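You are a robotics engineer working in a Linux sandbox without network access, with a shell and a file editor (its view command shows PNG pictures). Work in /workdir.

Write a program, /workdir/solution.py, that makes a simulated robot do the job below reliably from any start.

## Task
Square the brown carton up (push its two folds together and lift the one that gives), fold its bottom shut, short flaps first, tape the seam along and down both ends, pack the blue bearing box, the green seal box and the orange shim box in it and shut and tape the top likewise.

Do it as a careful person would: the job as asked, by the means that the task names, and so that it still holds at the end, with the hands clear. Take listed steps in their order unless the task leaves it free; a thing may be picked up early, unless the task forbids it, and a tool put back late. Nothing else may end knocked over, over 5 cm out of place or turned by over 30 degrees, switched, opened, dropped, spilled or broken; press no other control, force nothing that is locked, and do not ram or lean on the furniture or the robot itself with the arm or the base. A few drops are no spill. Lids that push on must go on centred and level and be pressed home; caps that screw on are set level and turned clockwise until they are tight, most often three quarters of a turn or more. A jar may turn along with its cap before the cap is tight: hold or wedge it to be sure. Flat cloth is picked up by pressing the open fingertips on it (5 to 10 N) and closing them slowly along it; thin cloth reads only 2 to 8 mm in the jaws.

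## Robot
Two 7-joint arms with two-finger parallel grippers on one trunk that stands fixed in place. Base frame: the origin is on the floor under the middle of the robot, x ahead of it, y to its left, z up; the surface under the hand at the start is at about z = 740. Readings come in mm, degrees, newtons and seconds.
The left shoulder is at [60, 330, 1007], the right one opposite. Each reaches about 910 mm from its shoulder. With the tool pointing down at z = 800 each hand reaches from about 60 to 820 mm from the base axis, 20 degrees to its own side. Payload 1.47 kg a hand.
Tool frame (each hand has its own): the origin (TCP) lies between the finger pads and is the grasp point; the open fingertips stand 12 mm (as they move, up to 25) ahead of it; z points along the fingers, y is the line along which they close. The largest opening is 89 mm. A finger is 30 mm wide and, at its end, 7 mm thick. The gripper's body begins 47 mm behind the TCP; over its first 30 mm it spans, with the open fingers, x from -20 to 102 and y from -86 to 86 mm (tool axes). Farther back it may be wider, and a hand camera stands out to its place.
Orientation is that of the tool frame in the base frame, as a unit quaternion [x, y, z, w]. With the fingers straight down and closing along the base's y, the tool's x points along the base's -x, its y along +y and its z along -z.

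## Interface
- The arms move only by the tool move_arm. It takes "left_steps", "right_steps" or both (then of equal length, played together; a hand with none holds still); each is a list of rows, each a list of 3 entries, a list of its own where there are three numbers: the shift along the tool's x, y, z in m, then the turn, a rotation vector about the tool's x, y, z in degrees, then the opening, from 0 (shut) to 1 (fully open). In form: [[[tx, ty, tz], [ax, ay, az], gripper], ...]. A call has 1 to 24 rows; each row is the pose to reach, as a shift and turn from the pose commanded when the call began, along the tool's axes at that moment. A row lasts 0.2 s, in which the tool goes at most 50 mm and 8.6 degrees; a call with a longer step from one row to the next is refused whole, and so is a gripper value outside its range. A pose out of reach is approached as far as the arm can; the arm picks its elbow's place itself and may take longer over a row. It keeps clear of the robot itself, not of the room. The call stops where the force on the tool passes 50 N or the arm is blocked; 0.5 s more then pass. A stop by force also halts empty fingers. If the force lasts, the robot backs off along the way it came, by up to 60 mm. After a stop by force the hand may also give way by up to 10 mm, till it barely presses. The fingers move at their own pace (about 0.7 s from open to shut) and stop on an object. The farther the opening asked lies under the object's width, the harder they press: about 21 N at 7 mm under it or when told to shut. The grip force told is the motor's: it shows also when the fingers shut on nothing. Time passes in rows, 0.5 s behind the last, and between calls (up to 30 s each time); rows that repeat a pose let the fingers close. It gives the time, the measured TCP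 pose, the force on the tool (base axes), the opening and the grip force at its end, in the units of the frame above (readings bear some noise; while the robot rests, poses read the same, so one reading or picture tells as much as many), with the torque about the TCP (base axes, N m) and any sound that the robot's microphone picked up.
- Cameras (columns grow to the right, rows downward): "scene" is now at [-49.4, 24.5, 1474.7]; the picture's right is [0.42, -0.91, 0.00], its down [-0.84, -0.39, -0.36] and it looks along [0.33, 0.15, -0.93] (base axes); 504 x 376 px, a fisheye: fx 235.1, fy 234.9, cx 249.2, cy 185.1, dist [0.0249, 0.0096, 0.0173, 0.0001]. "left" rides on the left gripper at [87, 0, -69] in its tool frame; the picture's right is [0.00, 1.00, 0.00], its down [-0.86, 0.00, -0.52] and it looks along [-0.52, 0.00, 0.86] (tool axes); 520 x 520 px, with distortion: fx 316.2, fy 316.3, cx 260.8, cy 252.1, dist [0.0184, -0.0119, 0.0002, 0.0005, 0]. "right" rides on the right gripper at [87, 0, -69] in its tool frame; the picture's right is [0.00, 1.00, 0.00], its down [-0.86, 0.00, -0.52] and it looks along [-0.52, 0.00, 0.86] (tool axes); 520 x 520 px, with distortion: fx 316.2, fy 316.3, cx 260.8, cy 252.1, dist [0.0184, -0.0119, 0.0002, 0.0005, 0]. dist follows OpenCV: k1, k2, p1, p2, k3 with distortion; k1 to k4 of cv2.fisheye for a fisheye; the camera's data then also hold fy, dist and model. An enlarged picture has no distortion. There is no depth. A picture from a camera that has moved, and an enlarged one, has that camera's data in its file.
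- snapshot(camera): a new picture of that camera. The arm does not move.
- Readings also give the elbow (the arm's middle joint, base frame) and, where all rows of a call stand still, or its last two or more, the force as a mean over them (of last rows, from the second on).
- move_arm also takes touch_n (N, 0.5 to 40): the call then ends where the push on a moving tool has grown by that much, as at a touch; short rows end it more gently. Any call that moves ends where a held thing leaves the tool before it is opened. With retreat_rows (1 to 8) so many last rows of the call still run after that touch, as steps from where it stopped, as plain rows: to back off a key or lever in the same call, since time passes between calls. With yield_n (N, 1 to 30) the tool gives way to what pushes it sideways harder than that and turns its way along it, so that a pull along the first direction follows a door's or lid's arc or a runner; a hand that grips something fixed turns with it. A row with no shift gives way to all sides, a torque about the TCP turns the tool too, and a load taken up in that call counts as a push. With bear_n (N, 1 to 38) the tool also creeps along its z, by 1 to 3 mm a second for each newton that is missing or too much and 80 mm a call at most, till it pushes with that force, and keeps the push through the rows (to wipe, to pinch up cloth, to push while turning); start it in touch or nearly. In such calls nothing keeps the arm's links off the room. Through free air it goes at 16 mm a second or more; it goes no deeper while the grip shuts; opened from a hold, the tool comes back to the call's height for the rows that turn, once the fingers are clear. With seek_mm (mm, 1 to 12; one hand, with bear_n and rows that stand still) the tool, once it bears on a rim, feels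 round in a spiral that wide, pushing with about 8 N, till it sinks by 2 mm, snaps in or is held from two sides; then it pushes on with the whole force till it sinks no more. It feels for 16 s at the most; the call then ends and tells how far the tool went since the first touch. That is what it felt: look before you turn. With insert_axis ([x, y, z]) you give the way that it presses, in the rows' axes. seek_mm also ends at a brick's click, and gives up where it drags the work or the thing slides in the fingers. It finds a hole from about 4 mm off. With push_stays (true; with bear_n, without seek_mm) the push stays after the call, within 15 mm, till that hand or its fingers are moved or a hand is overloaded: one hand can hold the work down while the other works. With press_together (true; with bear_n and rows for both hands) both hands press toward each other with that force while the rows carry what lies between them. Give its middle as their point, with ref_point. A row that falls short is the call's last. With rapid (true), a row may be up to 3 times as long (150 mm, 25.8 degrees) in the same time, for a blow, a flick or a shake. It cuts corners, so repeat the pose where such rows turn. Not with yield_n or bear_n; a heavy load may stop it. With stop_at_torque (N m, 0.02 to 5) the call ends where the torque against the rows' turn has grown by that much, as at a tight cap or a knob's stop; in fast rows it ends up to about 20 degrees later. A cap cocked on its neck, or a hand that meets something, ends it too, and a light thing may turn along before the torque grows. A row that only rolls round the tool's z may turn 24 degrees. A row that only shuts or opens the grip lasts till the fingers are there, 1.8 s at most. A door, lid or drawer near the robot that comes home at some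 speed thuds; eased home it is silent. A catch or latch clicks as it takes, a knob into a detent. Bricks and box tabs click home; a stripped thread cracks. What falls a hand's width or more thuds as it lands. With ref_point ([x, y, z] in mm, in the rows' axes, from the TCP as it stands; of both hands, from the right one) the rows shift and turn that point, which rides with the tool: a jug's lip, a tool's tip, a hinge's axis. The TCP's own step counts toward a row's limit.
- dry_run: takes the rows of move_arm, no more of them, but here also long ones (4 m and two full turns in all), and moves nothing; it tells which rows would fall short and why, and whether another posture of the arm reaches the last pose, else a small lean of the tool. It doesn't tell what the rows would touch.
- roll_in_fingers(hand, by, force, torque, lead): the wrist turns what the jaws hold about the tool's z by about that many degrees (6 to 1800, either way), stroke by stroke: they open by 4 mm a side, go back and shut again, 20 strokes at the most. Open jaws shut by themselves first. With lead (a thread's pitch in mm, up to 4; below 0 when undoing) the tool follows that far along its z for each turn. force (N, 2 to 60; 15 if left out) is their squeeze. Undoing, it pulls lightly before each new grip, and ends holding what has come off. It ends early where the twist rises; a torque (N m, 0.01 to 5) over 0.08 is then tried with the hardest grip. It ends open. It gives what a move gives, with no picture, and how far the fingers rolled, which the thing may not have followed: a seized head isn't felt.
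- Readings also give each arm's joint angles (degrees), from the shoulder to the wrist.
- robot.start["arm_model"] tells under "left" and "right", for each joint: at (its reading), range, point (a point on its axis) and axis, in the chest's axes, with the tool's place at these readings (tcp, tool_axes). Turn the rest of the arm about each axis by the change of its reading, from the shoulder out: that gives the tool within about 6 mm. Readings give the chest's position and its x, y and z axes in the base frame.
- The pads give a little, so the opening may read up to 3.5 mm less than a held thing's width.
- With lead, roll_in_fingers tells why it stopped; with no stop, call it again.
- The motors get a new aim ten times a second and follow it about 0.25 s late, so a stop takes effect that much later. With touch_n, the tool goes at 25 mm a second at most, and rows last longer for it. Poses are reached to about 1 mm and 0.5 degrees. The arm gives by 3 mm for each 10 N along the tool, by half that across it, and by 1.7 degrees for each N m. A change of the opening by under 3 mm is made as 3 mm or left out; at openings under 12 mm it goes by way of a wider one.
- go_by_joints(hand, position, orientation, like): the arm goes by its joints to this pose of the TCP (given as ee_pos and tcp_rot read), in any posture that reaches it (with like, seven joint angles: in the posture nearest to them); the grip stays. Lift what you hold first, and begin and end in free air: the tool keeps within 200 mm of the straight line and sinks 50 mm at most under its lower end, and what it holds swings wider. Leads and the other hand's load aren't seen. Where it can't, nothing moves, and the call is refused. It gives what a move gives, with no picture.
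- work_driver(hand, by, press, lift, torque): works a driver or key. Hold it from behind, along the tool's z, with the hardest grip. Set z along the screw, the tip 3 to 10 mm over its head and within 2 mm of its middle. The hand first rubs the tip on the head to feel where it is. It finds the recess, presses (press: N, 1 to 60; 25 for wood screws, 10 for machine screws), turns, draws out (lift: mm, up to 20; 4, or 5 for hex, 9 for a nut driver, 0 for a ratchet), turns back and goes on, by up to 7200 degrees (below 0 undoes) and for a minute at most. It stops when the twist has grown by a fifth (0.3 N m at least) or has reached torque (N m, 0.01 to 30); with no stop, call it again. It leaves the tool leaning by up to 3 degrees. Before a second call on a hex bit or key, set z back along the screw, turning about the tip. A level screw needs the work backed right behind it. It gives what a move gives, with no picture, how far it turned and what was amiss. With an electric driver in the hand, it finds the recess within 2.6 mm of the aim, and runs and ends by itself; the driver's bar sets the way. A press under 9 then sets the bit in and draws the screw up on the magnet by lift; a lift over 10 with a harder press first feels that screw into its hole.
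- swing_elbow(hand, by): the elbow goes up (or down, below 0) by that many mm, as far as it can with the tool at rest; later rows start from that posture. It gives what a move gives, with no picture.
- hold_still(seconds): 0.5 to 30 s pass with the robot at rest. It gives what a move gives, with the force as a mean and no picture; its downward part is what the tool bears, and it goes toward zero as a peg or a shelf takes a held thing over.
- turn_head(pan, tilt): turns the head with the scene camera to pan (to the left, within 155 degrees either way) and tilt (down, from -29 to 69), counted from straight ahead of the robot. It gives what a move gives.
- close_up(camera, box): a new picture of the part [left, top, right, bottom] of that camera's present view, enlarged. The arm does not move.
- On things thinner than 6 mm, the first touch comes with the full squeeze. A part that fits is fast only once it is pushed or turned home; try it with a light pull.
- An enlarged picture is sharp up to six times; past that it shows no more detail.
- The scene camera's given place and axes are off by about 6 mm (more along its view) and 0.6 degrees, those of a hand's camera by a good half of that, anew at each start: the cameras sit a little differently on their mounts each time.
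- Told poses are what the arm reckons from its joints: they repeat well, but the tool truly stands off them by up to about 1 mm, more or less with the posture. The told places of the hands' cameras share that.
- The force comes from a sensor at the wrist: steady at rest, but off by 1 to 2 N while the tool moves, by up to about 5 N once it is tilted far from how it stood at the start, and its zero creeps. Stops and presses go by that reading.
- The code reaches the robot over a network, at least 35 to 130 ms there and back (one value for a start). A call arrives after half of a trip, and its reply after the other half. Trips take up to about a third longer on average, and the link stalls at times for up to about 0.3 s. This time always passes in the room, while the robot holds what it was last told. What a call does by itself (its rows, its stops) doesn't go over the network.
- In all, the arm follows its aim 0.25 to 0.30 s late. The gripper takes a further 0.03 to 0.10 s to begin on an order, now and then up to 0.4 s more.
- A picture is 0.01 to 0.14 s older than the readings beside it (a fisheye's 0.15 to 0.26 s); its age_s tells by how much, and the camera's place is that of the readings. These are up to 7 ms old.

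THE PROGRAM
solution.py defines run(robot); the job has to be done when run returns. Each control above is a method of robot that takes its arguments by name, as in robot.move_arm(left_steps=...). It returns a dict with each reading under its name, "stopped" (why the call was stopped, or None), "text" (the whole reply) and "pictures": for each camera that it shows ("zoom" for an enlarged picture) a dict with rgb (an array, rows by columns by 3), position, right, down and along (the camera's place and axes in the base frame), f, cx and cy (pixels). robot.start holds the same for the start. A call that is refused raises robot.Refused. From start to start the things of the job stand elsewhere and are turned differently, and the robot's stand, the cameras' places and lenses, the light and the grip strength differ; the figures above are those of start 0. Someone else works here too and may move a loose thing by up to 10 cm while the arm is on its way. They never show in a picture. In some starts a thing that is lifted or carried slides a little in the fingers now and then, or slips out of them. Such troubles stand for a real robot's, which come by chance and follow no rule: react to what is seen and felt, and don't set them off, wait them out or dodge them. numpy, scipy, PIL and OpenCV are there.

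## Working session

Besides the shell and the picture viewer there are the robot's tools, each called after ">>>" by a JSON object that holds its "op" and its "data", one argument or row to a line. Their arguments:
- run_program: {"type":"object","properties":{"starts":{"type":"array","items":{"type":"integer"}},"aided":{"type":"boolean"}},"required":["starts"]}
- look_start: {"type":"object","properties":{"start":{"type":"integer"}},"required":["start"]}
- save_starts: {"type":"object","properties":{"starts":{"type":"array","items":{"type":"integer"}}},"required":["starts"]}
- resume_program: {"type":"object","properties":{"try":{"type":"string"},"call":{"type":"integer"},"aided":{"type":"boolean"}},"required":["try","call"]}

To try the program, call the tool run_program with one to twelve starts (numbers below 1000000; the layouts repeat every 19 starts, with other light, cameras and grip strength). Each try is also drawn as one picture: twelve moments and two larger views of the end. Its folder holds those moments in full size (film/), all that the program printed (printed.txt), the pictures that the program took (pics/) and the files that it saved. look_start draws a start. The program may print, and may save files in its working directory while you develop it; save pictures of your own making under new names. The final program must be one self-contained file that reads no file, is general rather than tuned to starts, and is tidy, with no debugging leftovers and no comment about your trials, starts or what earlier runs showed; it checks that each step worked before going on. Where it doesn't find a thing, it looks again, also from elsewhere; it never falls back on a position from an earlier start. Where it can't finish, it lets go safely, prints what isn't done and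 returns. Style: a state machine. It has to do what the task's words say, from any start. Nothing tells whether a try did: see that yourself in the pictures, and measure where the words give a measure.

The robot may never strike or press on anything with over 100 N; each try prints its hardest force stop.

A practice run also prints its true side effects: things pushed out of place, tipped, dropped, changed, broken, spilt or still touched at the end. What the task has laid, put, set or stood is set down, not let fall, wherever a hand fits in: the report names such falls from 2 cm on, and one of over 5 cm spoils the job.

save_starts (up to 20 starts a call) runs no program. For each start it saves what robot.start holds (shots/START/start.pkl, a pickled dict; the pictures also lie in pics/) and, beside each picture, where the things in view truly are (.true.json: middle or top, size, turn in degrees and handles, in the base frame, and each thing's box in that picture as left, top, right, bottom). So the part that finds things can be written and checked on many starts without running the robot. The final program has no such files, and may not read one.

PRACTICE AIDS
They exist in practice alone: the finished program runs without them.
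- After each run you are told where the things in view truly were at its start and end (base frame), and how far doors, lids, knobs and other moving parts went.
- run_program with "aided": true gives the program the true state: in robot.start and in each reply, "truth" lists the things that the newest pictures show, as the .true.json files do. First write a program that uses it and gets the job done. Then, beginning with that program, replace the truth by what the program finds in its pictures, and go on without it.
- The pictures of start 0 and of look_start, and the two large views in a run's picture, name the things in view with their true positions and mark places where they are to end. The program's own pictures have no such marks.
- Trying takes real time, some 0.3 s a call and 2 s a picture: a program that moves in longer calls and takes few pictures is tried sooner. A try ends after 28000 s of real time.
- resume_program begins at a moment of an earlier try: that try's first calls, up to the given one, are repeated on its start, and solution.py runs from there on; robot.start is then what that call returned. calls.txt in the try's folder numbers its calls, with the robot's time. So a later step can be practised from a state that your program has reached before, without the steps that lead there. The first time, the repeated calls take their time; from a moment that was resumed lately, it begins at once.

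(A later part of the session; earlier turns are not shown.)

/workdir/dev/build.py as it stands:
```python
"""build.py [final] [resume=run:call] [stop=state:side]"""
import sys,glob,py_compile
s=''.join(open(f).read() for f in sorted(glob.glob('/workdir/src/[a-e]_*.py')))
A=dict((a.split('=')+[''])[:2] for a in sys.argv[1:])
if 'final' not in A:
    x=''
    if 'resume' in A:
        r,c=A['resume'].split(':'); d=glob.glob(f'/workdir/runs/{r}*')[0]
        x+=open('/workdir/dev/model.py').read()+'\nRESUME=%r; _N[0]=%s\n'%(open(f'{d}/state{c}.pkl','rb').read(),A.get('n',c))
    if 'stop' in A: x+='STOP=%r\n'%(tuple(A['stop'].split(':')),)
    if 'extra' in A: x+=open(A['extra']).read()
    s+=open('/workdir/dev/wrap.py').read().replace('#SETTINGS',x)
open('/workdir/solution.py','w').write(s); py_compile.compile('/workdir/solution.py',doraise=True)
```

```bash
cd /workdir && sed -n 360,700p src/e_job.py
```

```text
    # ---- the tape gun

    def slide_gun(self, goal):
        """True if the gun lies at a place already; else it is slid there, or first tipped over if it has fallen."""
        def way(gun):
            if gun.rest == HUB_UP:
                return sliding(gun, goal)
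            ways = [tipping(gun, turn) for turn in (0, -30, 30, -60, 60, -90, 90)]
            return next((way for way in ways if self.body.plan("right", hovering(way[0]) + way)[0] < 10), ways[0])

        start = self.see_gun(way)
        if start.rest == HUB_UP and near(start, goal, 15, 8):
            return True
        path = way(start)
        self.grasp("right", path[0], 0.6, HANDLE_WIDTH + 2, "tape gun")
        self.gun_home = self.gun_home or start
        self.gun, self.gun_lost = goal, True
        self.body.move(right=path[1:], step=20, turn=6, dwell=1)
        self.put_gun_down()
        self.gun_lost = start.rest != HUB_UP
        return False

    def put_gun_down(self):
        body = self.body
        if self.roller:
            self.roller.come_off()
            body.move(left=[raised(body.pose["left"], 40), beside_seam(self.carton, self.top)])
            self.roller.go_back()
            self.roller = None
        if self.way_back:
            nearest = min(range(len(self.way_back)), key=lambda i: body.off("right", self.way_back[i]))
            body.move(right=self.way_back[nearest:], dwell=1)
        self.release("right", 0.5)
        clear = backed(body.pose["right"], 60)
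        body.move(right=[clear, raised(clear, 155)])

    # ---- states

    def survey(self):
        self.eyes.aim_head(0, 50)
        self.gun = self.search("tape gun", find_gun, 570, -450)
        rough = self.search("carton", find_flat, 520, -90)
        depth = free_depth(self.eyes.scene(650, -50))
        for colour in BOX_SIZES:
            self.search_box(colour)
        self.body.prepare(left=[overhead(660, 130, 1075)], right=[overhead(660, -300, 1075)])
        self.flat = self.match_carton(STAGES[:1], rough)[1] or rough
        error = at(rough, 0) - at(self.flat, 0)
        if np.linalg.norm(error) < 35:
            self.eyes.scene_error += error
            depth -= error[0]
            for colour, box in self.boxes.items():
                self.boxes[colour] = box._replace(x=box.x - error[0], y=box.y - error[1])
        self.home = Place(min(495, depth - 165), -30, -90)
        return "park_gun"

    def park_gun(self):
        """Slides the gun out of the carton's way, to where it is best lifted from."""
        if not self.slide_gun(GUN_STAND):
            return "park_gun"
        self.gun_home = self.gun_home or self.gun
        if self.carton is None:
            return "clear"
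        return "check_tape" if self.tape_whole else "turn_to_gun"

    def find_boxes(self):
        for colour in BOX_SIZES:
            self.search_box(colour)
        return "clear"

    def clear(self):
        """Moves the boxes that are in the way."""
        blocking = sorted(self.boxes_in_the_way(), key=lambda colour: -self.boxes[colour].y)
        if not blocking:
            return "align"
        if not any(map(self.move_box, blocking + [colour for colour in self.boxes if colour not in blocking])):
            raise Trouble("a box that is in the way can't be gripped")
        return "clear"

    def align(self):
        """Drags the flat carton, pressed under the fingertips, to lie square before the robot."""
        flat, goal, body = self.see_flat(), self.flat_home(), self.body
        turn = wrap(goal.yaw - flat.yaw)
        if self.boxes_in_the_way():
            return "clear"
        if near(flat, goal, 15, 5):
            return "square"
        way = drag_path(flat, goal)[:1 + int(6 * min(1, 48 / max(1, abs(turn))))]
        skew = -90 - (way[0].yaw + way[-1].yaw) / 2
        lines = [place._replace(yaw=place.yaw + skew) for place in way]
        body.prepare_both([pressing(lines[0], 930), *(pressing(line, TABLE) for line in lines),
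                           pressing(lines[-1], 930)])
        body.both([pressing(lines[0], TABLE + 60)])
        body.approach_both([pressing(lines[0], TABLE + 14)])
        for z in (4, 2.5, 1, -0.5, -2):
            body.both([pressing(lines[0], TABLE + z)], step=4, dwell=2)
            if min(body.force(hand)[2] for hand in HANDS) > 6:
                break
        body.both([pressing(line, TABLE + z) for line in lines[1:]], step=12, turn=4, dwell=1)
        self.flat = way[-1]
        body.both([pressing(lines[-1], TABLE + 20)], step=8)
        self.lift_hands(930)
        return "align"

    def square(self):
        """Pushes the folds together, lifts the one that gives, and bends the creases well past square."""
        flat, body, u = self.flat, self.body, heading(self.flat.yaw)
        place = self.carton = Place(*(at(flat, 0) - u * FRONT_TO_MIDDLE)[:2], flat.yaw)
        outside = squaring(place, 2, -9)
        rising = [squaring(place, *step) for step in ((5, 11), (8, 11), (12, 11), (16, 11), (20, 9))]
        lifting = [squaring(place, *step) for step in ((25, 6), (30, 4), (35, 3), (40, 2))]
        bending = [squaring(place, angle, 2, np.interp(angle, [40, 90, 135], [0, 25, 53]))
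                   for angle in np.linspace(45, 134, 12)]
        easing = [squaring(place, angle, 2, np.interp(angle, [95, 128], [4, 44]))
                  for angle in (128, 120, 112, 104, 98, 95)]
        body.prepare_both([at_ends(flat, 200, 950), outside] + lifting + bending + easing)
        body.both([both_raised(outside, 60)])
        body.approach_both([both_raised(outside, 3)])
        body.both([outside], step=3)
        body.both([squaring(place, 2, 11)], step=3, dwell=2)
        if (body.force("right") - body.force("left")) @ u < 8:
            body.both([outside], step=5)
            raise Trouble("the carton's folds were not felt")
        body.both(rising, step=5)
        body.both(lifting, step=7)
        body.both(bending, step=12, turn=4, dwell=12)
        body.both(easing, step=12, turn=4, dwell=2)
        left, right = easing[-1]
        body.move(left=[left._replace(p=left.p - u * 9)], step=2)
        body.move(left=[left._replace(p=left.p - u * 30 + UP * 20)], step=4,
                  right=[right._replace(p=right.p + u * out + UP * up) for out, up in ((8, 10), (30, 20))])
        self.lift_hands(950)
        return "stand"

    def stand(self):
        """Turns the squared carton bottom up."""
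        self.see_carton("stand")
        self.flat = None
        self.clamp_and_carry(self.home, (WIDTH / 2, FLAT_WIDTH / 2), turn=True, lift=10)
        return "fold_short"

    def fold_short(self):
        """Folds the short flaps far down inside, so that they spring back no further than level."""
        state = "fold_short" if self.side == "bottom" else "pack"
        self.see_carton(state)
        if not self.bring_to(self.home, 40, 15):
            return state
        if self.fold(on_short_flaps, np.linspace(0, 152, 13), springs_to=60, seconds=18) < 120:
            raise Trouble("a short flap met something")
        return "fold_long"

    def fold_long(self):
        """Folds the long flaps; if they catch on the short ones' edges, those are folded again."""
        self.see_carton("fold_long")
        if not self.bring_to(self.home, 40, 15):
            return "fold_long"
        if self.fold(on_long_flaps, np.linspace(0, 94, 11), springs_to=25, seconds=3) > 70:
            return "turn_to_gun"
        self.see_carton("fold_long")
        self.fold(on_short_flaps, np.linspace(0, 152, 13), springs_to=60, seconds=30)
        return "fold_long"

    def turn_to_gun(self):
        self.see_carton("turn_to_gun")
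        return "hold_flaps" if self.bring_to_gun() else "turn_to_gun"

    def hold_flaps(self):
        """The left hand presses both long flaps shut."""
        place, top, body, self.tape_whole = self.carton, self.top, self.body, False
        press = [on_seam(place, top, *step) for step in ((50, 0.75), (30, 0.75), (15, 0.65), (3, 0.55), (-6, 0.55))]
        aside = beside_seam(place, top)
        body.prepare(left=[on_seam(place, top, 90, 0.75), press[-1], aside, beside_seam(place, top, 70, 58, -7), aside])
        if body.move(left=press, step=4, dwell=2, touch=20) or body.force("left")[2] < 2:
            raise Trouble("the flaps were not felt to shut under the left hand")
        return "lift_gun"

    def lift_gun(self):
        body, lift = self.body, gun_lift()
        found = self.see_gun(lambda gun: [on_gun(gun)] + lift)
        if found.rest != HUB_UP or not near(found, GUN_STAND, 40, 20):
            raise Trouble("the tape gun has left its stand")
        if body.force("left")[2] < 2:
            raise Trouble("the left hand no longer holds the flaps")
        self.grasp("right", on_gun(found), 0.5, HANDLE_WIDTH, "tape gun")
        first = handle_in_jaws(self.eyes.hand("right"), body.measured("right"))
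        body.move(right=lift[:1], step=20, turn=6)
        self.gun, self.gun_lost, self.way_back = GUN_STAND, True, lift[::-1]
        body.call("swing_elbow", hand="right", by=200)
        body.move(right=lift[1:] + [taping(self.carton, self.top, GUN_GRIP, *GUN_READY)])
        body.swivel("right", READY_POSTURE)
        now = handle_in_jaws(self.eyes.hand("right"), body.measured("right"))
        slip = np.zeros(3) if first is None or now is None else now - first
        self.roller = Roller(body, self.carton, self.top, GUN_GRIP + slip * (np.abs(slip) > (4, 3, 1.2)).any())
        return "tape"

    def tape(self):
        """Draws the gun up one end, along the seam and down the other end, and cuts the tape by tipping it."""
        place, top, body, roller = self.carton, self.top, self.body, self.roller
        body.heard = ""
        roller.move((-150, 40, -30), (-150, -LEG, -40), (-135, -LEG, -40))
        roller.roll(-119, -LEG, -40, facing=-90, least=5.5, step=4)
        roller.roll(-119, -25, -40, facing=-90, least=5)
        roller.move((-119, -4, -40), step=5)
        if "rip" not in body.heard:
            raise Trouble("the tape does not take hold")
        body.heard = ""
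        roller.move((-121, 5, -30), step=3)
        roller.roll(-118, 10, -18, facing=-30, least=1.5, step=3)
        for point in ((-109, 11, -8), (-68, 11, 4), (-31, 11, 9)):
            roller.roll(*point, facing=0, least=5)
        body.move(left=[on_seam(place, top, 9, 0.55)], step=4)
        body.move(left=[on_seam(place, top, 60, 0.55, along=85), beside_seam(place, top)])
        roller.roll(-29, 10, 9, facing=0, least=5)
        for point in ((5, 10, 14), (40, 10, 20), (70, 10, 32), (92, 10, 43)):
            roller.roll(*point, facing=0, least=5, step=8)
        roller.roll(104, 10, 55, facing=0, least=4.5, step=4)
        body.move(left=[beside_seam(place, top, 70, 98, 50), beside_seam(place, top, 70, 58, 15)])
        body.move(left=[beside_seam(place, top, 70, 58, -7)], step=4, dwell=2)
        roller.move((112, 8, 57), (116, 2, 58), step=3)
        for up in (-12, -30):
            roller.roll(112, up, 58, facing=90, least=5.2, step=4)
        whole, body.heard = "snap" not in body.heard, ""
        roller.roll(112, -LEG, 58, facing=90, least=5.2, step=4)
        roller.move((118, -LEG, 50), (119, -LEG, 36), turn=2, dwell=3)
        self.tape_whole = whole and "snap" in body.heard
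        return "lay_gun_down"

    def lay_gun_down(self):
        self.put_gun_down()
        self.gun_lost = False
        return "check_tape"

    def check_tape(self):
        place = self.see_carton("check_tape")
        if self.tape_whole and all(taped(view, place, self.top, end) for view, end in zip(self.views, (-1, 1))):
            return "turn_upright" if self.side == "bottom" else "return_gun"
        print(f"check_tape: the {self.side} needs another strip")
        return "hold_flaps" if self.bring_to_gun() else "check_tape"

    def turn_upright(self):
        """Squares the carton to the robot again and rolls it onto its side."""
        if self.bring_to(self.home, 25, 8):
            self.clamp_and_carry(self.home, (FLAT_WIDTH / 2, WIDTH / 2), turn=True, lift=10)
            self.side = "top"
            return "set_on_bottom"
        self.see_carton("check_tape")
        return "turn_upright"

    def set_on_bottom(self):
        self.see_carton("set_on_bottom")
        self.clamp_and_carry(self.home, (WIDTH / 2, WALL / 2 + 6), turn=True, lift=10)
        return "pack"

    def pack(self):
        """Sets the next box into the carton."""
        self.see_carton("pack")
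        if not self.bring_to(self.home, 40, 15):
            return "pack"
        self.see_packed()
        colour = next((colour for colour in PACKING if colour not in self.packed), None)
        if colour is None:
            return "fold_short"
        for goal, free in packing_places(colour, self.boxes[colour].size, self.carton, self.packed.values()):
            if self.pack_box(colour, goal, free):
                return "pack"
        if not self.move_box(colour):
            self.carry(self.home._replace(y=self.home.y - 100))
            if not self.move_box(colour):
                raise Trouble(f"the {colour} box can't be gripped")
        return "pack"

    def return_gun(self):
        self.lift_hands()
        self.body.prepare(left=[PARK[0]])
        return "hands_clear" if self.slide_gun(self.gun_home) else "return_gun"

    def hands_clear(self):
        self.lift_hands()
        self.body.prepare_both([PARK])
        return "done"

    # ---- after trouble

    def let_go(self):
        """Lays down what a hand holds and takes both hands up out of the way."""
        body = self.body
        if body.holds["left"]:
            body.move(left=[above(body.pose["left"], self.way_back[0].p[2])], step=20)
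            body.move(left=self.way_back[:-1] + [raised(self.way_back[-1], 45)], step=30)
            self.set_down(self.way_back[-1], 14)
        if body.holds["right"]:
            self.put_gun_down()
        self.roller = None
        for hand, pose in list(body.pose.items()):
            if pose.p[2] < 1000:
                body.move(**{hand: [backed(pose, 40)]}, step=10)
        self.lift_hands()


def work(job, state):
    """Runs the states from one on; returns the one that could not be got through, or None."""
    effort = Counter()
    while state != "done":
        effort[state, job.side] += 1
        if effort[state, job.side] > (4 if state == "tape" else 14):
            return state
        try:
            state = getattr(job, state)()
        except Redirect as redirect:
            state = redirect.args[0]
        except Trouble as trouble:
            print(f"{state}: {trouble}")
            effort[state, job.side] += state != "tape"
            state = FALL_BACK.get(state, state)
            let_go(job)
    return None


def let_go(job):
    for _ in range(3):
        try:
            return job.let_go()
        except Trouble as trouble:
            print(f"letting go: {trouble}")


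def finish(job, state):
    stuck = work(job, state)
    if stuck is None:
        print("Done: the carton is packed and taped.")
        return
    let_go(job)
    print(f"Not done: the job stopped at '{stuck}' on the carton's {job.side}; packed: {list(job.packed) or 'nothing'}.")
    if job.gun_home and stuck != "return_gun" and work(job, "return_gun"):
        print("Not done: the tape gun is not back in its place.")


def run(robot):
    finish(Job(robot), "survey")
```

```bash
cd /workdir && python3 dev/build.py && cp -r src /tmp/src_050
```

```text
(no output)
```

>>> {"op": "run_program", "data": {
  "starts": [12,13,14,15,16,17,18,4,8,7,9],
  "aided": true
}}

```text
start 12: the program ran to its end; ended at 826 s after 389 calls; force stops 0; side effects: none; picture: runs/050_start12/film.png
truly, at the start (base frame, mm): brown carton middle [534.0, -51.0, 742.0], turned -95.0 degrees; blue bearing box middle [511.0, 130.0, 758.0], turned 89.0 degrees; brown carton inside top [492.0, -48.0, 818.0], turned -95.0 degrees; green seal box middle [433.0, 217.0, 750.0], turned 10.0 degrees; orange shim box middle [718.0, 233.0, 752.0], turned 6.0 degrees; brown carton back bottom flap middle [435.0, -193.0, 751.0], turned to 0.0 degrees (shut 90.0, open 0.0); brown carton back wall middle [521.0, -201.0, 751.0], turned to 178.0 degrees (shut 90.0, open 0.0); brown carton front bottom flap middle [448.0, -44.0, 742.0], turned to 0.0 degrees (shut 90.0, open 0.0); brown carton left bottom flap middle [455.0, -9.0, 748.0], turned to 0.0 degrees (shut 90.0, open 0.0); brown carton back top flap middle [607.0, -208.0, 751.0], turned to 0.0 degrees (shut 90.0, open 0.0); brown carton left wall middle [537.0, -17.0, 748.0], turned to 2.0 degrees (shut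 90.0, open 0.0); brown carton front top flap middle [620.0, -59.0, 742.0], turned to 0.0 degrees (shut 90.0, open 0.0); brown carton left top flap middle [620.0, -24.0, 748.0], turned to 0.0 degrees (shut 90.0, open 0.0); red tape gun middle [617.0, -420.0, 769.0], turned -11.0 degrees
truly, at the end (base frame, mm): brown carton middle [566.0, 8.0, 790.0], turned -60.0 degrees; blue bearing box middle [526.0, -24.0, 763.0], turned -20.0 degrees; brown carton inside top [500.0, -31.0, 748.0], turned -60.0 degrees; green seal box middle [451.0, 6.0, 757.0], turned -16.0 degrees; orange shim box middle [506.0, -96.0, 759.0], turned -104.0 degrees; brown carton left top flap middle [464.0, 32.0, 833.0], turned to 91.4 degrees (shut 90.0, open 0.0); brown carton left wall middle [444.0, 65.0, 790.0], turned to 89.4 degrees (shut 90.0, open 0.0); brown carton front top flap middle [534.0, -11.0, 838.0], turned to 90.3 degrees (shut 90.0, open 0.0); brown carton back top flap middle [468.0, -52.0, 838.0], turned to 90.1 degrees (shut 90.0, open 0.0); brown carton left bottom flap middle [463.0, 32.0, 745.0], turned to 89.7 degrees (shut 90.0, open 0.0); red tape gun middle [616.0, -420.0, 769.0], turned -10.0 degrees
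truly, parts that move: brown carton back bottom flap turns from 90 (shut) to 0 (open) degrees: 0 at the start, 0 to 90.4 on the way, 90 at the end; brown carton back wall turns from 90 (shut) to 0 (open) degrees: 178 at the start, 45.3 to 178 on the way, 90.6 at the end; brown carton front bottom flap turns from 90 (shut) to 0 (open) degrees: 0 at the start, 0 to 90.4 on the way, 90 at the end; brown carton left bottom flap turns from 90 (shut) to 0 (open) degrees: 0 at the start, 0 to 150 on the way, 89.7 at the end; brown carton back top flap turns from 90 (shut) to 0 (open) degrees: 0 at the start, -0.6 to 90.4 on the way, 90.1 at the end; brown carton left wall turns from 90 (shut) to 0 (open) degrees: 2 at the start, 2 to 134.7 on the way, 89.4 at the end; brown carton front top flap turns from 90 (shut) to 0 (open) degrees: 0 at the start, 0 to 90.4 on the way, 90.3 at the end; brown carton left top flap turns from 90 (shut) to 0 (open) degrees: 0 at the start, 0 to 150.6 on the way, 91.4 at the end
pack: what the left hand held has slipped out
Done: the carton is packed and taped.

start 13: the program ran to its end; ended at 440 s after 311 calls; force stops 0; side effects: sp gun is still touched; picture: runs/050_start13/film.png
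truly, at the start (base frame, mm): brown carton middle [370.0, -40.0, 742.0], turned -67.0 degrees; blue bearing box middle [626.0, 182.0, 758.0], turned 3.0 degrees; brown carton inside top [331.0, -57.0, 818.0], turned -67.0 degrees; green seal box middle [427.0, 187.0, 750.0], turned -26.0 degrees; orange shim box middle [548.0, 94.0, 752.0], turned 20.0 degrees; brown carton back wall middle [429.0, -178.0, 751.0], turned to 178.0 degrees (shut 90.0, open 0.0); brown carton back top flap middle [509.0, -143.0, 751.0], turned to 0.0 degrees (shut 90.0, open 0.0); brown carton back bottom flap middle [350.0, -212.0, 751.0], turned to 0.0 degrees (shut 90.0, open 0.0); brown carton left top flap middle [432.0, 25.0, 748.0], turned to 0.0 degrees (shut 90.0, open 0.0); brown carton front top flap middle [449.0, -6.0, 742.0], turned to 0.0 degrees (shut 90.0, open 0.0); brown carton left wall middle [356.0, -8.0, 748.0], turned to 2.0 degrees (shut 90.0, open 0.0); brown carton front bottom flap middle [291.0, -74.0, 742.0], turned to 0.0 degrees (shut 90.0, open 0.0); brown carton left bottom flap middle [280.0, -41.0, 748.0], turned to 0.0 degrees (shut 90.0, open 0.0); red tape gun middle [440.0, -404.0, 769.0], turned 5.0 degrees
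truly, at the end (base frame, mm): brown carton middle [430.0, -65.0, 864.0], turned -60.0 degrees; blue bearing box middle [630.0, 221.0, 758.0], turned 0.0 degrees; brown carton inside top [496.0, -26.0, 906.0], turned -60.0 degrees; green seal box middle [531.0, 231.0, 750.0], turned 0.0 degrees; orange shim box middle [560.0, 311.0, 752.0], turned 0.0 degrees; red tape gun middle [377.0, 171.0, 1015.0], turned -63.0 degrees; brown carton left bottom flap middle [459.0, 37.0, 907.0], turned to 92.3 degrees (shut 90.0, open 0.0); brown carton left wall middle [440.0, 70.0, 864.0], turned to 89.8 degrees (shut 90.0, open 0.0); brown carton back bottom flap middle [530.0, -7.0, 912.0], turned to 90.5 degrees (shut 90.0, open 0.0); brown carton back wall middle [562.0, 12.0, 864.0], turned to 90.2 degrees (shut 90.0, open 0.0); brown carton front bottom flap middle [463.0, -46.0, 912.0], turned to 90.4 degrees (shut 90.0, open 0.0); brown carton left top flap middle [440.0, 70.0, 782.0], turned to 0.0 degrees (shut 90.0, open 0.0); brown carton right bottom flap middle [533.0, -90.0, 907.0], turned to 92.3 degrees (shut 90.0, open 0.0); brown carton back top flap middle [562.0, 12.0, 778.0], turned to 1.4 degrees (shut 90.0, open 0.0); brown carton right wall middle [553.0, -123.0, 864.0], turned to 89.8 degrees (shut 90.0, open 0.0); brown carton front top flap middle [430.0, -65.0, 778.0], turned to 0.1 degrees (shut 90.0, open 0.0)
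truly, parts that move: brown carton back wall turns from 90 (shut) to 0 (open) degrees: 178 at the start, 45.9 to 178 on the way, 90.2 at the end; brown carton back top flap turns from 90 (shut) to 0 (open) degrees: 0 at the start, 0 to 1.4 on the way, 1.4 at the end; brown carton back bottom flap turns from 90 (shut) to 0 (open) degrees: 0 at the start, 0 to 90.5 on the way, 90.5 at the end; brown carton left top flap turns from 90 (shut) to 0 (open) degrees: 0 at the start, 0 to 0 on the way, 0 at the end; brown carton front top flap turns from 90 (shut) to 0 (open) degrees: 0 at the start, 0 to 0.7 on the way, 0.1 at the end; brown carton left wall turns from 90 (shut) to 0 (open) degrees: 2 at the start, 2 to 134.1 on the way, 89.8 at the end; brown carton front bottom flap turns from 90 (shut) to 0 (open) degrees: 0 at the start, 0 to 90.5 on the way, 90.4 at the end; brown carton left bottom flap turns from 90 (shut) to 0 (open) degrees: 0 at the start, 0 to 151.6 on the way, 92.3 at the end
in row 1 (left hand): the arm was blocked (arm near the other arm); the commanded pose is now the measured one
return_gun: go_by_joints was refused: it found no way there; nothing moved
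letting go: stopped in row 1 (left hand): the arm was blocked (arm near the other arm); the commanded pose is now the measured one
letting go: stopped in row 1 (left hand): the arm was blocked (arm near the other arm); the commanded pose is now the measured one
letting go: stopped in row 1 (left hand): the arm was blocked (arm near the other arm); the commanded pose is now the measured one
return_gun: go_by_joints was refused: it found no way there; nothing moved
letting go: stopped in row 1 (left hand): the arm was blocked (arm near the other arm); the commanded pose is now the measured one
letting go: stopped in row 1 (left hand): the arm was blocked (arm near the other arm); the commanded pose is now the measured one
letting go: stopped in row 1 (left hand): the arm was blocked (arm near the other arm); the commanded pose is now the measured one
return_gun: go_by_joints was refused: it found no way there; nothing moved
letting go: stopped in row 1 (left hand): the arm was blocked (arm near the other arm); the commanded pose is now the measured one
letting go: stopped in row 1 (left hand): the arm was blocked (arm near the other arm); the commanded pose is now the measured one
letting go: stopped in row 1 (left hand): the arm was blocked (arm near the other arm); the commanded pose is now the measured one
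return_gun: go_by_joints was refused: it found no way there; nothing moved
letting go: stopped in row 1 (left hand): the arm was blocked (arm near the other arm); the commanded pose is now the measured one
letting go: stopped in row 1 (left hand): the arm was blocked (arm near the other arm); the commanded pose is now the measured one
letting go: stopped in row 1 (left hand): the arm was blocked (arm near the other arm); the commanded pose is now the measured one
return_gun: go_by_joints was refused: it found no way there; nothing moved
letting go: stopped in row 1 (left hand): the arm was blocked (arm near the other arm); the commanded pose is now the measured one
letting go: stopped in row 1 (left hand): the arm was blocked (arm near the other arm); the commanded pose is now the measured one
letting go: stopped in row 1 (left hand): the arm was blocked (arm near the other arm); the commanded pose is now the measured one
Not done: the tape gun is not back in its place.

start 14: the program ran to its end; ended at 918 s after 440 calls; force stops 0; side effects: none; picture: runs/050_start14/film.png
truly, at the start (base frame, mm): brown carton middle [520.0, -17.0, 742.0], turned -88.0 degrees; blue bearing box middle [411.0, 273.0, 758.0], turned 81.0 degrees; brown carton inside top [478.0, -19.0, 818.0], turned -88.0 degrees; green seal box middle [598.0, 271.0, 750.0], turned 84.0 degrees; orange shim box middle [378.0, 175.0, 752.0], turned 175.0 degrees; brown carton back wall middle [526.0, -167.0, 751.0], turned to 178.0 degrees (shut 90.0, open 0.0); brown carton back top flap middle [612.0, -164.0, 751.0], turned to 0.0 degrees (shut 90.0, open 0.0); brown carton back bottom flap middle [440.0, -171.0, 751.0], turned to 0.0 degrees (shut 90.0, open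 0.0); brown carton front top flap middle [606.0, -14.0, 742.0], turned to 0.0 degrees (shut 90.0, open 0.0); brown carton left wall middle [518.0, 18.0, 748.0], turned to 2.0 degrees (shut 90.0, open 0.0); brown carton front bottom flap middle [433.0, -21.0, 742.0], turned to 0.0 degrees (shut 90.0, open 0.0); brown carton left top flap middle [601.0, 21.0, 748.0], turned to 0.0 degrees (shut 90.0, open 0.0); brown carton left bottom flap middle [436.0, 14.0, 748.0], turned to 0.0 degrees (shut 90.0, open 0.0); carton leaflet middle [822.0, -24.0, 873.0], turned -75.0 degrees; red tape gun middle [534.0, -492.0, 769.0], turned 1.0 degrees
truly, at the end (base frame, mm): brown carton middle [565.0, 8.0, 790.0], turned -59.0 degrees; brown carton left top flap middle [461.0, 32.0, 833.0], turned to 91.4 degrees (shut 90.0, open 0.0); brown carton left wall middle [442.0, 65.0, 790.0], turned to 90.0 degrees (shut 90.0, open 0.0); brown carton front top flap middle [532.0, -11.0, 838.0], turned to 90.3 degrees (shut 90.0, open 0.0); brown carton back top flap middle [465.0, -50.0, 838.0], turned to 90.2 degrees (shut 90.0, open 0.0); red tape gun middle [535.0, -494.0, 769.0], turned 2.0 degrees; brown carton left bottom flap middle [461.0, 32.0, 745.0], turned to 89.7 degrees (shut 90.0, open 0.0)
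truly, parts that move: brown carton back wall turns from 90 (shut) to 0 (open) degrees: 178 at the start, 45.8 to 178 on the way, 90 at the end; brown carton back top flap turns from 90 (shut) to 0 (open) degrees: 0 at the start, -1 to 90.3 on the way, 90.2 at the end; brown carton back bottom flap turns from 90 (shut) to 0 (open) degrees: 0 at the start, 0 to 90.4 on the way, 90 at the end; brown carton front top flap turns from 90 (shut) to 0 (open) degrees: 0 at the start, -0.4 to 90.4 on the way, 90.3 at the end; brown carton left wall turns from 90 (shut) to 0 (open) degrees: 2 at the start, 2 to 134.2 on the way, 90 at the end; brown carton front bottom flap turns from 90 (shut) to 0 (open) degrees: 0 at the start, 0 to 90.4 on the way, 90 at the end; brown carton left top flap turns from 90 (shut) to 0 (open) degrees: 0 at the start, 0 to 150.6 on the way, 91.4 at the end; brown carton left bottom flap turns from 90 (shut) to 0 (open) degrees: 0 at the start, 0 to 150.4 on the way, 89.7 at the end
tape: the roller does not reach the carton
Done: the carton is packed and taped.

start 15: the program ran to its end; ended at 1114 s after 548 calls; force stops 0; side effects: none; picture: runs/050_start15/film.png
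truly, at the start (base frame, mm): brown carton middle [377.0, -39.0, 742.0], turned -58.0 degrees; blue bearing box middle [345.0, 159.0, 758.0], turned -159.0 degrees; brown carton inside top [341.0, -61.0, 818.0], turned -58.0 degrees; green seal box middle [335.0, 287.0, 750.0], turned -83.0 degrees; orange shim box middle [518.0, 276.0, 752.0], turned -87.0 degrees; brown carton left wall middle [358.0, -9.0, 748.0], turned to 2.0 degrees (shut 90.0, open 0.0); brown carton left bottom flap middle [289.0, -53.0, 748.0], turned to 0.0 degrees (shut 90.0, open 0.0); brown carton front bottom flap middle [304.0, -85.0, 742.0], turned to 0.0 degrees (shut 90.0, open 0.0); brown carton back wall middle [456.0, -166.0, 751.0], turned to 178.0 degrees (shut 90.0, open 0.0); brown carton left top flap middle [428.0, 34.0, 748.0], turned to 0.0 degrees (shut 90.0, open 0.0); brown carton back bottom flap middle [383.0, -212.0, 751.0], turned to 0.0 degrees (shut 90.0, open 0.0); brown carton front top flap middle [450.0, 6.0, 742.0], turned to 0.0 degrees (shut 90.0, open 0.0); brown carton back top flap middle [530.0, -121.0, 751.0], turned to 0.0 degrees (shut 90.0, open 0.0); carton leaflet middle [725.0, -113.0, 873.0], turned -90.0 degrees
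truly, at the end (base frame, mm): brown carton middle [542.0, 7.0, 790.0], turned -60.0 degrees; brown carton left top flap middle [439.0, 31.0, 833.0], turned to 91.2 degrees (shut 90.0, open 0.0); brown carton left wall middle [420.0, 64.0, 790.0], turned to 89.3 degrees (shut 90.0, open 0.0); red tape gun middle [446.0, -420.0, 769.0], turned 8.0 degrees; brown carton front top flap middle [509.0, -12.0, 838.0], turned to 90.3 degrees (shut 90.0, open 0.0); brown carton back top flap middle [443.0, -53.0, 838.0], turned to 90.2 degrees (shut 90.0, open 0.0); brown carton right top flap middle [513.0, -96.0, 834.0], turned to 90.1 degrees (shut 90.0, open 0.0)
truly, parts that move: brown carton left wall turns from 90 (shut) to 0 (open) degrees: 2 at the start, 2 to 134.5 on the way, 89.3 at the end; brown carton left bottom flap turns from 90 (shut) to 0 (open) degrees: 0 at the start, 0 to 151.7 on the way, 89.7 at the end; brown carton front bottom flap turns from 90 (shut) to 0 (open) degrees: 0 at the start, 0 to 90.3 on the way, 90 at the end; brown carton back wall turns from 90 (shut) to 0 (open) degrees: 178 at the start, 45.5 to 178 on the way, 90.7 at the end; brown carton left top flap turns from 90 (shut) to 0 (open) degrees: 0 at the start, 0 to 150.3 on the way, 91.2 at the end; brown carton back bottom flap turns from 90 (shut) to 0 (open) degrees: 0 at the start, 0 to 90.4 on the way, 90 at the end; brown carton front top flap turns from 90 (shut) to 0 (open) degrees: 0 at the start, -0.4 to 90.4 on the way, 90.3 at the end; brown carton back top flap turns from 90 (shut) to 0 (open) degrees: 0 at the start, -0.2 to 90.4 on the way, 90.2 at the end
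tape: the roller does not reach the carton
lift_gun: what the right hand held has slipped out
tape: the roller does not reach the carton
pack: what the left hand held has slipped out
Done: the carton is packed and taped.

start 16: the program ran to its end; ended at 852 s after 389 calls; force stops 0; side effects: none; picture: runs/050_start16/film.png
truly, at the start (base frame, mm): brown carton middle [569.0, -44.0, 742.0], turned -105.0 degrees; blue bearing box middle [480.0, 201.0, 758.0], turned -86.0 degrees; brown carton inside top [528.0, -33.0, 818.0], turned -105.0 degrees; green seal box middle [657.0, 290.0, 750.0], turned 38.0 degrees; orange shim box middle [753.0, 139.0, 752.0], turned -90.0 degrees; brown carton back bottom flap middle [447.0, -166.0, 751.0], turned to 0.0 degrees (shut 90.0, open 0.0); brown carton back wall middle [530.0, -188.0, 751.0], turned to 178.0 degrees (shut 90.0, open 0.0); brown carton front bottom flap middle [486.0, -21.0, 742.0], turned to 0.0 degrees (shut 90.0, open 0.0); brown carton left bottom flap middle [499.0, 12.0, 748.0], turned to 0.0 degrees (shut 90.0, open 0.0); brown carton back top flap middle [614.0, -211.0, 751.0], turned to 0.0 degrees (shut 90.0, open 0.0); brown carton left wall middle [578.0, -10.0, 748.0], turned to 2.0 degrees (shut 90.0, open 0.0); brown carton front top flap middle [652.0, -66.0, 742.0], turned to 0.0 degrees (shut 90.0, open 0.0); brown carton left top flap middle [658.0, -31.0, 748.0], turned to 0.0 degrees (shut 90.0, open 0.0); red tape gun middle [571.0, -428.0, 769.0], turned 35.0 degrees
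truly, at the end (base frame, mm): brown carton middle [562.0, 8.0, 790.0], turned -60.0 degrees; blue bearing box middle [523.0, -26.0, 764.0], turned 158.0 degrees; brown carton inside top [496.0, -30.0, 748.0], turned -60.0 degrees; green seal box middle [450.0, 8.0, 757.0], turned -18.0 degrees; orange shim box middle [501.0, -96.0, 759.0], turned -105.0 degrees; brown carton left top flap middle [460.0, 33.0, 833.0], turned to 91.4 degrees (shut 90.0, open 0.0); brown carton left wall middle [441.0, 66.0, 790.0], turned to 88.9 degrees (shut 90.0, open 0.0); brown carton front top flap middle [529.0, -10.0, 838.0], turned to 90.4 degrees (shut 90.0, open 0.0); brown carton back top flap middle [463.0, -51.0, 838.0], turned to 90.1 degrees (shut 90.0, open 0.0); red tape gun middle [571.0, -427.0, 769.0], turned 35.0 degrees; brown carton left bottom flap middle [460.0, 33.0, 745.0], turned to 89.7 degrees (shut 90.0, open 0.0)
truly, parts that move: brown carton back bottom flap turns from 90 (shut) to 0 (open) degrees: 0 at the start, 0 to 90.4 on the way, 90 at the end; brown carton back wall turns from 90 (shut) to 0 (open) degrees: 178 at the start, 45 to 178 on the way, 91.1 at the end; brown carton front bottom flap turns from 90 (shut) to 0 (open) degrees: 0 at the start, 0 to 90.4 on the way, 90 at the end; brown carton left bottom flap turns from 90 (shut) to 0 (open) degrees: 0 at the start, 0 to 151.3 on the way, 89.7 at the end; brown carton back top flap turns from 90 (shut) to 0 (open) degrees: 0 at the start, -1.1 to 90.4 on the way, 90.1 at the end; brown carton left wall turns from 90 (shut) to 0 (open) degrees: 2 at the start, 2 to 135 on the way, 88.9 at the end; brown carton front top flap turns from 90 (shut) to 0 (open) degrees: 0 at the start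, -0.3 to 90.4 on the way, 90.4 at the end; brown carton left top flap turns from 90 (shut) to 0 (open) degrees: 0 at the start, 0 to 150.6 on the way, 91.4 at the end
pack: what the left hand held has slipped out
Done: the carton is packed and taped.

start 17: the program ran to its end; ended at 984 s after 455 calls; force stops 0; side effects: none; picture: runs/050_start17/film.png
truly, at the start (base frame, mm): brown carton middle [602.0, -97.0, 742.0], turned -73.0 degrees; blue bearing box middle [409.0, 40.0, 758.0], turned 16.0 degrees; brown carton inside top [562.0, -109.0, 818.0], turned -73.0 degrees; green seal box middle [515.0, 238.0, 750.0], turned -113.0 degrees; orange shim box middle [510.0, 135.0, 752.0], turned -170.0 degrees; brown carton back bottom flap middle [562.0, -266.0, 751.0], turned to 0.0 degrees (shut 90.0, open 0.0); brown carton front bottom flap middle [519.0, -122.0, 742.0], turned to 0.0 degrees (shut 90.0, open 0.0); brown carton back wall middle [645.0, -241.0, 751.0], turned to 178.0 degrees (shut 90.0, open 0.0); brown carton left bottom flap middle [513.0, -87.0, 748.0], turned to 0.0 degrees (shut 90.0, open 0.0); brown carton left wall middle [592.0, -64.0, 748.0], turned to 2.0 degrees (shut 90.0, open 0.0); brown carton back top flap middle [728.0, -216.0, 751.0], turned to 0.0 degrees (shut 90.0, open 0.0); red tape gun middle [628.0, -457.0, 769.0], turned 0.0 degrees; brown carton front top flap middle [685.0, -72.0, 742.0], turned to 0.0 degrees (shut 90.0, open 0.0); brown carton left top flap middle [671.0, -40.0, 748.0], turned to 0.0 degrees (shut 90.0, open 0.0)
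truly, at the end (base frame, mm): brown carton middle [566.0, 8.0, 790.0], turned -59.0 degrees; blue bearing box middle [515.0, -6.0, 764.0], turned -8.0 degrees; brown carton inside top [500.0, -31.0, 748.0], turned -59.0 degrees; green seal box middle [446.0, 5.0, 757.0], turned 169.0 degrees; orange shim box middle [509.0, -98.0, 759.0], turned -103.0 degrees; brown carton left top flap middle [463.0, 31.0, 833.0], turned to 91.5 degrees (shut 90.0, open 0.0); brown carton left wall middle [443.0, 64.0, 790.0], turned to 89.3 degrees (shut 90.0, open 0.0); brown carton front top flap middle [533.0, -12.0, 838.0], turned to 90.3 degrees (shut 90.0, open 0.0); brown carton back top flap middle [468.0, -53.0, 838.0], turned to 90.0 degrees (shut 90.0, open 0.0); brown carton left bottom flap middle [463.0, 31.0, 745.0], turned to 89.7 degrees (shut 90.0, open 0.0); red tape gun middle [628.0, -456.0, 769.0], turned 1.0 degrees
truly, parts that move: brown carton back bottom flap turns from 90 (shut) to 0 (open) degrees: 0 at the start, 0 to 90.4 on the way, 90 at the end; brown carton front bottom flap turns from 90 (shut) to 0 (open) degrees: 0 at the start, 0 to 90.4 on the way, 90 at the end; brown carton back wall turns from 90 (shut) to 0 (open) degrees: 178 at the start, 45.2 to 178 on the way, 90.7 at the end; brown carton left bottom flap turns from 90 (shut) to 0 (open) degrees: 0 at the start, 0 to 151 on the way, 89.7 at the end; brown carton left wall turns from 90 (shut) to 0 (open) degrees: 2 at the start, 2 to 134.8 on the way, 89.3 at the end; brown carton back top flap turns from 90 (shut) to 0 (open) degrees: 0 at the start, -1.5 to 90.3 on the way, 90 at the end; brown carton front top flap turns from 90 (shut) to 0 (open) degrees: 0 at the start,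 0 to 90.4 on the way, 90.3 at the end; brown carton left top flap turns from 90 (shut) to 0 (open) degrees: 0 at the start, 0 to 150.8 on the way, 91.5 at the end
clear: what the left hand held has slipped out
pack: what the left hand held has slipped out
fold_short: a short flap met something
Done: the carton is packed and taped.

start 18: the program ran to its end; ended at 868 s after 414 calls; force stops 0; side effects: none; picture: runs/050_start18/film.png
truly, at the start (base frame, mm): brown carton middle [441.0, -46.0, 742.0], turned -80.0 degrees; blue bearing box middle [606.0, 235.0, 758.0], turned 142.0 degrees; brown carton inside top [399.0, -54.0, 818.0], turned -80.0 degrees; green seal box middle [475.0, 188.0, 750.0], turned -46.0 degrees; orange shim box middle [737.0, 124.0, 752.0], turned -136.0 degrees; brown carton back wall middle [468.0, -193.0, 751.0], turned to 178.0 degrees (shut 90.0, open 0.0); brown carton back bottom flap middle [383.0, -209.0, 751.0], turned to 0.0 degrees (shut 90.0, open 0.0); brown carton left top flap middle [515.0, 3.0, 748.0], turned to 0.0 degrees (shut 90.0, open 0.0); brown carton left wall middle [434.0, -11.0, 748.0], turned to 2.0 degrees (shut 90.0, open 0.0); brown carton back top flap middle [553.0, -178.0, 751.0], turned to 0.0 degrees (shut 90.0, open 0.0); brown carton front bottom flap middle [356.0, -61.0, 742.0], turned to 0.0 degrees (shut 90.0, open 0.0); brown carton front top flap middle [526.0, -30.0, 742.0], turned to 0.0 degrees (shut 90.0, open 0.0); brown carton left bottom flap middle [353.0, -26.0, 748.0], turned to 0.0 degrees (shut 90.0, open 0.0)
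truly, at the end (base frame, mm): brown carton middle [428.0, -66.0, 864.0], turned -60.0 degrees; blue bearing box middle [606.0, 235.0, 758.0], turned 142.0 degrees; brown carton inside top [494.0, -27.0, 906.0], turned -60.0 degrees; green seal box middle [501.0, 221.0, 750.0], turned -179.0 degrees; orange shim box middle [737.0, 124.0, 752.0], turned -136.0 degrees; brown carton left bottom flap middle [458.0, 35.0, 908.0], turned to 91.0 degrees (shut 90.0, open 0.0); brown carton left wall middle [439.0, 69.0, 864.0], turned to 89.3 degrees (shut 90.0, open 0.0); brown carton back bottom flap middle [529.0, -9.0, 912.0], turned to 90.3 degrees (shut 90.0, open 0.0); brown carton front bottom flap middle [461.0, -47.0, 912.0], turned to 90.4 degrees (shut 90.0, open 0.0); brown carton back wall middle [562.0, 10.0, 864.0], turned to 90.7 degrees (shut 90.0, open 0.0); brown carton left top flap middle [439.0, 69.0, 782.0], turned to 0.0 degrees (shut 90.0, open 0.0); brown carton right bottom flap middle [532.0, -92.0, 908.0], turned to 90.7 degrees (shut 90.0, open 0.0); brown carton right wall middle [551.0, -125.0, 864.0], turned to 89.3 degrees (shut 90.0, open 0.0); brown carton back top flap middle [561.0, 10.0, 778.0], turned to 0.7 degrees (shut 90.0, open 0.0); red tape gun middle [615.0, -490.0, 769.0], turned 18.0 degrees
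truly, parts that move: brown carton back wall turns from 90 (shut) to 0 (open) degrees: 178 at the start, 45.3 to 178 on the way, 90.7 at the end; brown carton back bottom flap turns from 90 (shut) to 0 (open) degrees: 0 at the start, 0 to 90.4 on the way, 90.3 at the end; brown carton left top flap turns from 90 (shut) to 0 (open) degrees: 0 at the start, 0 to 0 on the way, 0 at the end; brown carton left wall turns from 90 (shut) to 0 (open) degrees: 2 at the start, 2 to 134.8 on the way, 89.3 at the end; brown carton back top flap turns from 90 (shut) to 0 (open) degrees: 0 at the start, 0 to 1.2 on the way, 0.7 at the end; brown carton front bottom flap turns from 90 (shut) to 0 (open) degrees: 0 at the start, 0 to 90.4 on the way, 90.4 at the end; brown carton front top flap turns from 90 (shut) to 0 (open) degrees: 0 at the start, -0.5 to 0.7 on the way, -0.1 at the end; brown carton left bottom flap turns from 90 (shut) to 0 (open) degrees: 0 at the start, 0 to 150.9 on the way, 91 at the end
tape: the roller does not reach the carton
tape: the roller does not reach the carton
tape: the roller does not reach the carton
tape: the roller does not reach the carton
Not done: the job stopped at 'tape' on the carton's bottom; packed: nothing.

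start 4: the program ran to its end; ended at 814 s after 381 calls; force stops 0; side effects: none; picture: runs/050_start4/film.png
truly, at the start (base frame, mm): brown carton middle [544.0, 38.0, 742.0], turned -91.0 degrees; blue bearing box middle [386.0, 246.0, 758.0], turned -25.0 degrees; brown carton inside top [502.0, 39.0, 818.0], turned -91.0 degrees; green seal box middle [575.0, 293.0, 750.0], turned 99.0 degrees; orange shim box middle [679.0, 225.0, 752.0], turned -179.0 degrees; brown carton back bottom flap middle [454.0, -110.0, 751.0], turned to 0.0 degrees (shut 90.0, open 0.0); brown carton back wall middle [541.0, -112.0, 751.0], turned to 178.0 degrees (shut 90.0, open 0.0); brown carton front bottom flap middle [458.0, 40.0, 742.0], turned to 0.0 degrees (shut 90.0, open 0.0); brown carton left bottom flap middle [462.0, 75.0, 748.0], turned to 0.0 degrees (shut 90.0, open 0.0); brown carton left wall middle [545.0, 73.0, 748.0], turned to 2.0 degrees (shut 90.0, open 0.0); brown carton back top flap middle [627.0, -114.0, 751.0], turned to 0.0 degrees (shut 90.0, open 0.0); brown carton front top flap middle [630.0, 36.0, 742.0], turned to 0.0 degrees (shut 90.0, open 0.0); brown carton left top flap middle [627.0, 71.0, 748.0], turned to 0.0 degrees (shut 90.0, open 0.0); red tape gun middle [542.0, -341.0, 769.0], turned 6.0 degrees
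truly, at the end (base frame, mm): brown carton middle [567.0, 6.0, 790.0], turned -59.0 degrees; blue bearing box middle [533.0, -31.0, 764.0], turned -111.0 degrees; brown carton inside top [502.0, -34.0, 748.0], turned -59.0 degrees; green seal box middle [453.0, 3.0, 757.0], turned -16.0 degrees; orange shim box middle [514.0, -101.0, 759.0], turned -103.0 degrees; brown carton left top flap middle [464.0, 28.0, 833.0], turned to 91.4 degrees (shut 90.0, open 0.0); brown carton left wall middle [444.0, 61.0, 790.0], turned to 89.5 degrees (shut 90.0, open 0.0); brown carton front top flap middle [535.0, -14.0, 838.0], turned to 90.3 degrees (shut 90.0, open 0.0); red tape gun middle [542.0, -340.0, 769.0], turned 6.0 degrees; brown carton back top flap middle [469.0, -55.0, 838.0], turned to 90.0 degrees (shut 90.0, open 0.0); brown carton left bottom flap middle [464.0, 28.0, 745.0], turned to 89.7 degrees (shut 90.0, open 0.0)
truly, parts that move: brown carton back bottom flap turns from 90 (shut) to 0 (open) degrees: 0 at the start, 0 to 90.4 on the way, 90 at the end; brown carton back wall turns from 90 (shut) to 0 (open) degrees: 178 at the start, 45.7 to 178 on the way, 90.5 at the end; brown carton front bottom flap turns from 90 (shut) to 0 (open) degrees: 0 at the start, 0 to 90.4 on the way, 90 at the end; brown carton left bottom flap turns from 90 (shut) to 0 (open) degrees: 0 at the start, 0 to 148.7 on the way, 89.7 at the end; brown carton left wall turns from 90 (shut) to 0 (open) degrees: 2 at the start, 2 to 134.3 on the way, 89.5 at the end; brown carton back top flap turns from 90 (shut) to 0 (open) degrees: 0 at the start, -1.2 to 90.3 on the way, 90 at the end; brown carton front top flap turns from 90 (shut) to 0 (open) degrees: 0 at the start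, -0.1 to 90.4 on the way, 90.3 at the end; brown carton left top flap turns from 90 (shut) to 0 (open) degrees: 0 at the start, 0 to 150.7 on the way, 91.4 at the end
pack: what the left hand held has slipped out
Done: the carton is packed and taped.

start 8: the program ran to its end; ended at 421 s after 203 calls; force stops 0; side effects: none; picture: runs/050_start8/film.png
truly, at the start (base frame, mm): brown carton middle [628.0, 0.0, 742.0], turned -109.0 degrees; blue bearing box middle [638.0, 174.0, 758.0], turned 8.0 degrees; brown carton inside top [588.0, 14.0, 818.0], turned -109.0 degrees; green seal box middle [739.0, 250.0, 750.0], turned 32.0 degrees; orange shim box middle [563.0, 217.0, 752.0], turned 98.0 degrees; brown carton back bottom flap middle [499.0, -114.0, 751.0], turned to 0.0 degrees (shut 90.0, open 0.0); brown carton right bottom flap middle [491.0, -149.0, 744.0], turned to -0.0 degrees (shut 90.0, open 0.0); brown carton back wall middle [581.0, -142.0, 751.0], turned to 178.0 degrees (shut 90.0, open 0.0); brown carton front bottom flap middle [546.0, 28.0, 742.0], turned to 0.0 degrees (shut 90.0, open 0.0); brown carton left bottom flap middle [561.0, 60.0, 748.0], turned to 0.0 degrees (shut 90.0, open 0.0); brown carton left wall middle [639.0, 34.0, 748.0], turned to 2.0 degrees (shut 90.0, open 0.0); brown carton back top flap middle [662.0, -169.0, 751.0], turned to 0.0 degrees (shut 90.0, open 0.0); brown carton front top flap middle [710.0, -27.0, 742.0], turned to 0.0 degrees (shut 90.0, open 0.0); brown carton left top flap middle [718.0, 7.0, 748.0], turned to 0.0 degrees (shut 90.0, open 0.0); red tape gun middle [642.0, -345.0, 769.0], turned -4.0 degrees
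truly, at the end (base frame, mm): brown carton middle [560.0, -215.0, 864.0], turned -54.0 degrees; blue bearing box middle [579.0, 321.0, 758.0], turned 0.0 degrees; brown carton inside top [622.0, -169.0, 906.0], turned -54.0 degrees; green seal box middle [739.0, 250.0, 750.0], turned 32.0 degrees; orange shim box middle [563.0, 217.0, 752.0], turned 98.0 degrees; brown carton front bottom flap middle [591.0, -192.0, 912.0], turned to 90.2 degrees (shut 90.0, open 0.0); brown carton left bottom flap middle [579.0, -111.0, 908.0], turned to 89.9 degrees (shut 90.0, open 0.0); brown carton right wall middle [689.0, -260.0, 864.0], turned to 89.0 degrees (shut 90.0, open 0.0); brown carton back bottom flap middle [655.0, -148.0, 912.0], turned to 90.2 degrees (shut 90.0, open 0.0); brown carton left wall middle [557.0, -80.0, 864.0], turned to 89.0 degrees (shut 90.0, open 0.0); brown carton front top flap middle [560.0, -215.0, 778.0], turned to -0.3 degrees (shut 90.0, open 0.0)
truly, parts that move: brown carton back bottom flap turns from 90 (shut) to 0 (open) degrees: 0 at the start, 0 to 90.4 on the way, 90.2 at the end; brown carton right bottom flap turns from 90 (shut) to 0 (open) degrees: -0 at the start, -0 to 150.2 on the way, 90.8 at the end; brown carton back wall turns from 90 (shut) to 0 (open) degrees: 178 at the start, 45.2 to 178 on the way, 91 at the end; brown carton front bottom flap turns from 90 (shut) to 0 (open) degrees: 0 at the start, 0 to 90.3 on the way, 90.2 at the end; brown carton left bottom flap turns from 90 (shut) to 0 (open) degrees: 0 at the start, 0 to 148.5 on the way, 89.9 at the end; brown carton left wall turns from 90 (shut) to 0 (open) degrees: 2 at the start, 2 to 134.8 on the way, 89 at the end; brown carton back top flap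 turns from 90 (shut) to 0 (open) degrees: 0 at the start, -0.4 to 1.4 on the way, 0.8 at the end; brown carton front top flap turns from 90 (shut) to 0 (open) degrees: 0 at the start, -0.3 to 0.9 on the way, -0.3 at the end
tape: the roller does not reach the carton
letting go: a pose was out of reach
turn_to_gun: the right arm has no posture for the way
turn_to_gun: the right arm has no posture for the way
turn_to_gun: the right arm has no posture for the way
turn_to_gun: the right arm has no posture for the way
turn_to_gun: the right arm has no posture for the way
turn_to_gun: the right arm has no posture for the way
Not done: the job stopped at 'turn_to_gun' on the carton's bottom; packed: nothing.

start 7: the program ran to its end; ended at 539 s after 357 calls; force stops 0; side effects: sp gun on the floor; picture: runs/050_start7/film.png
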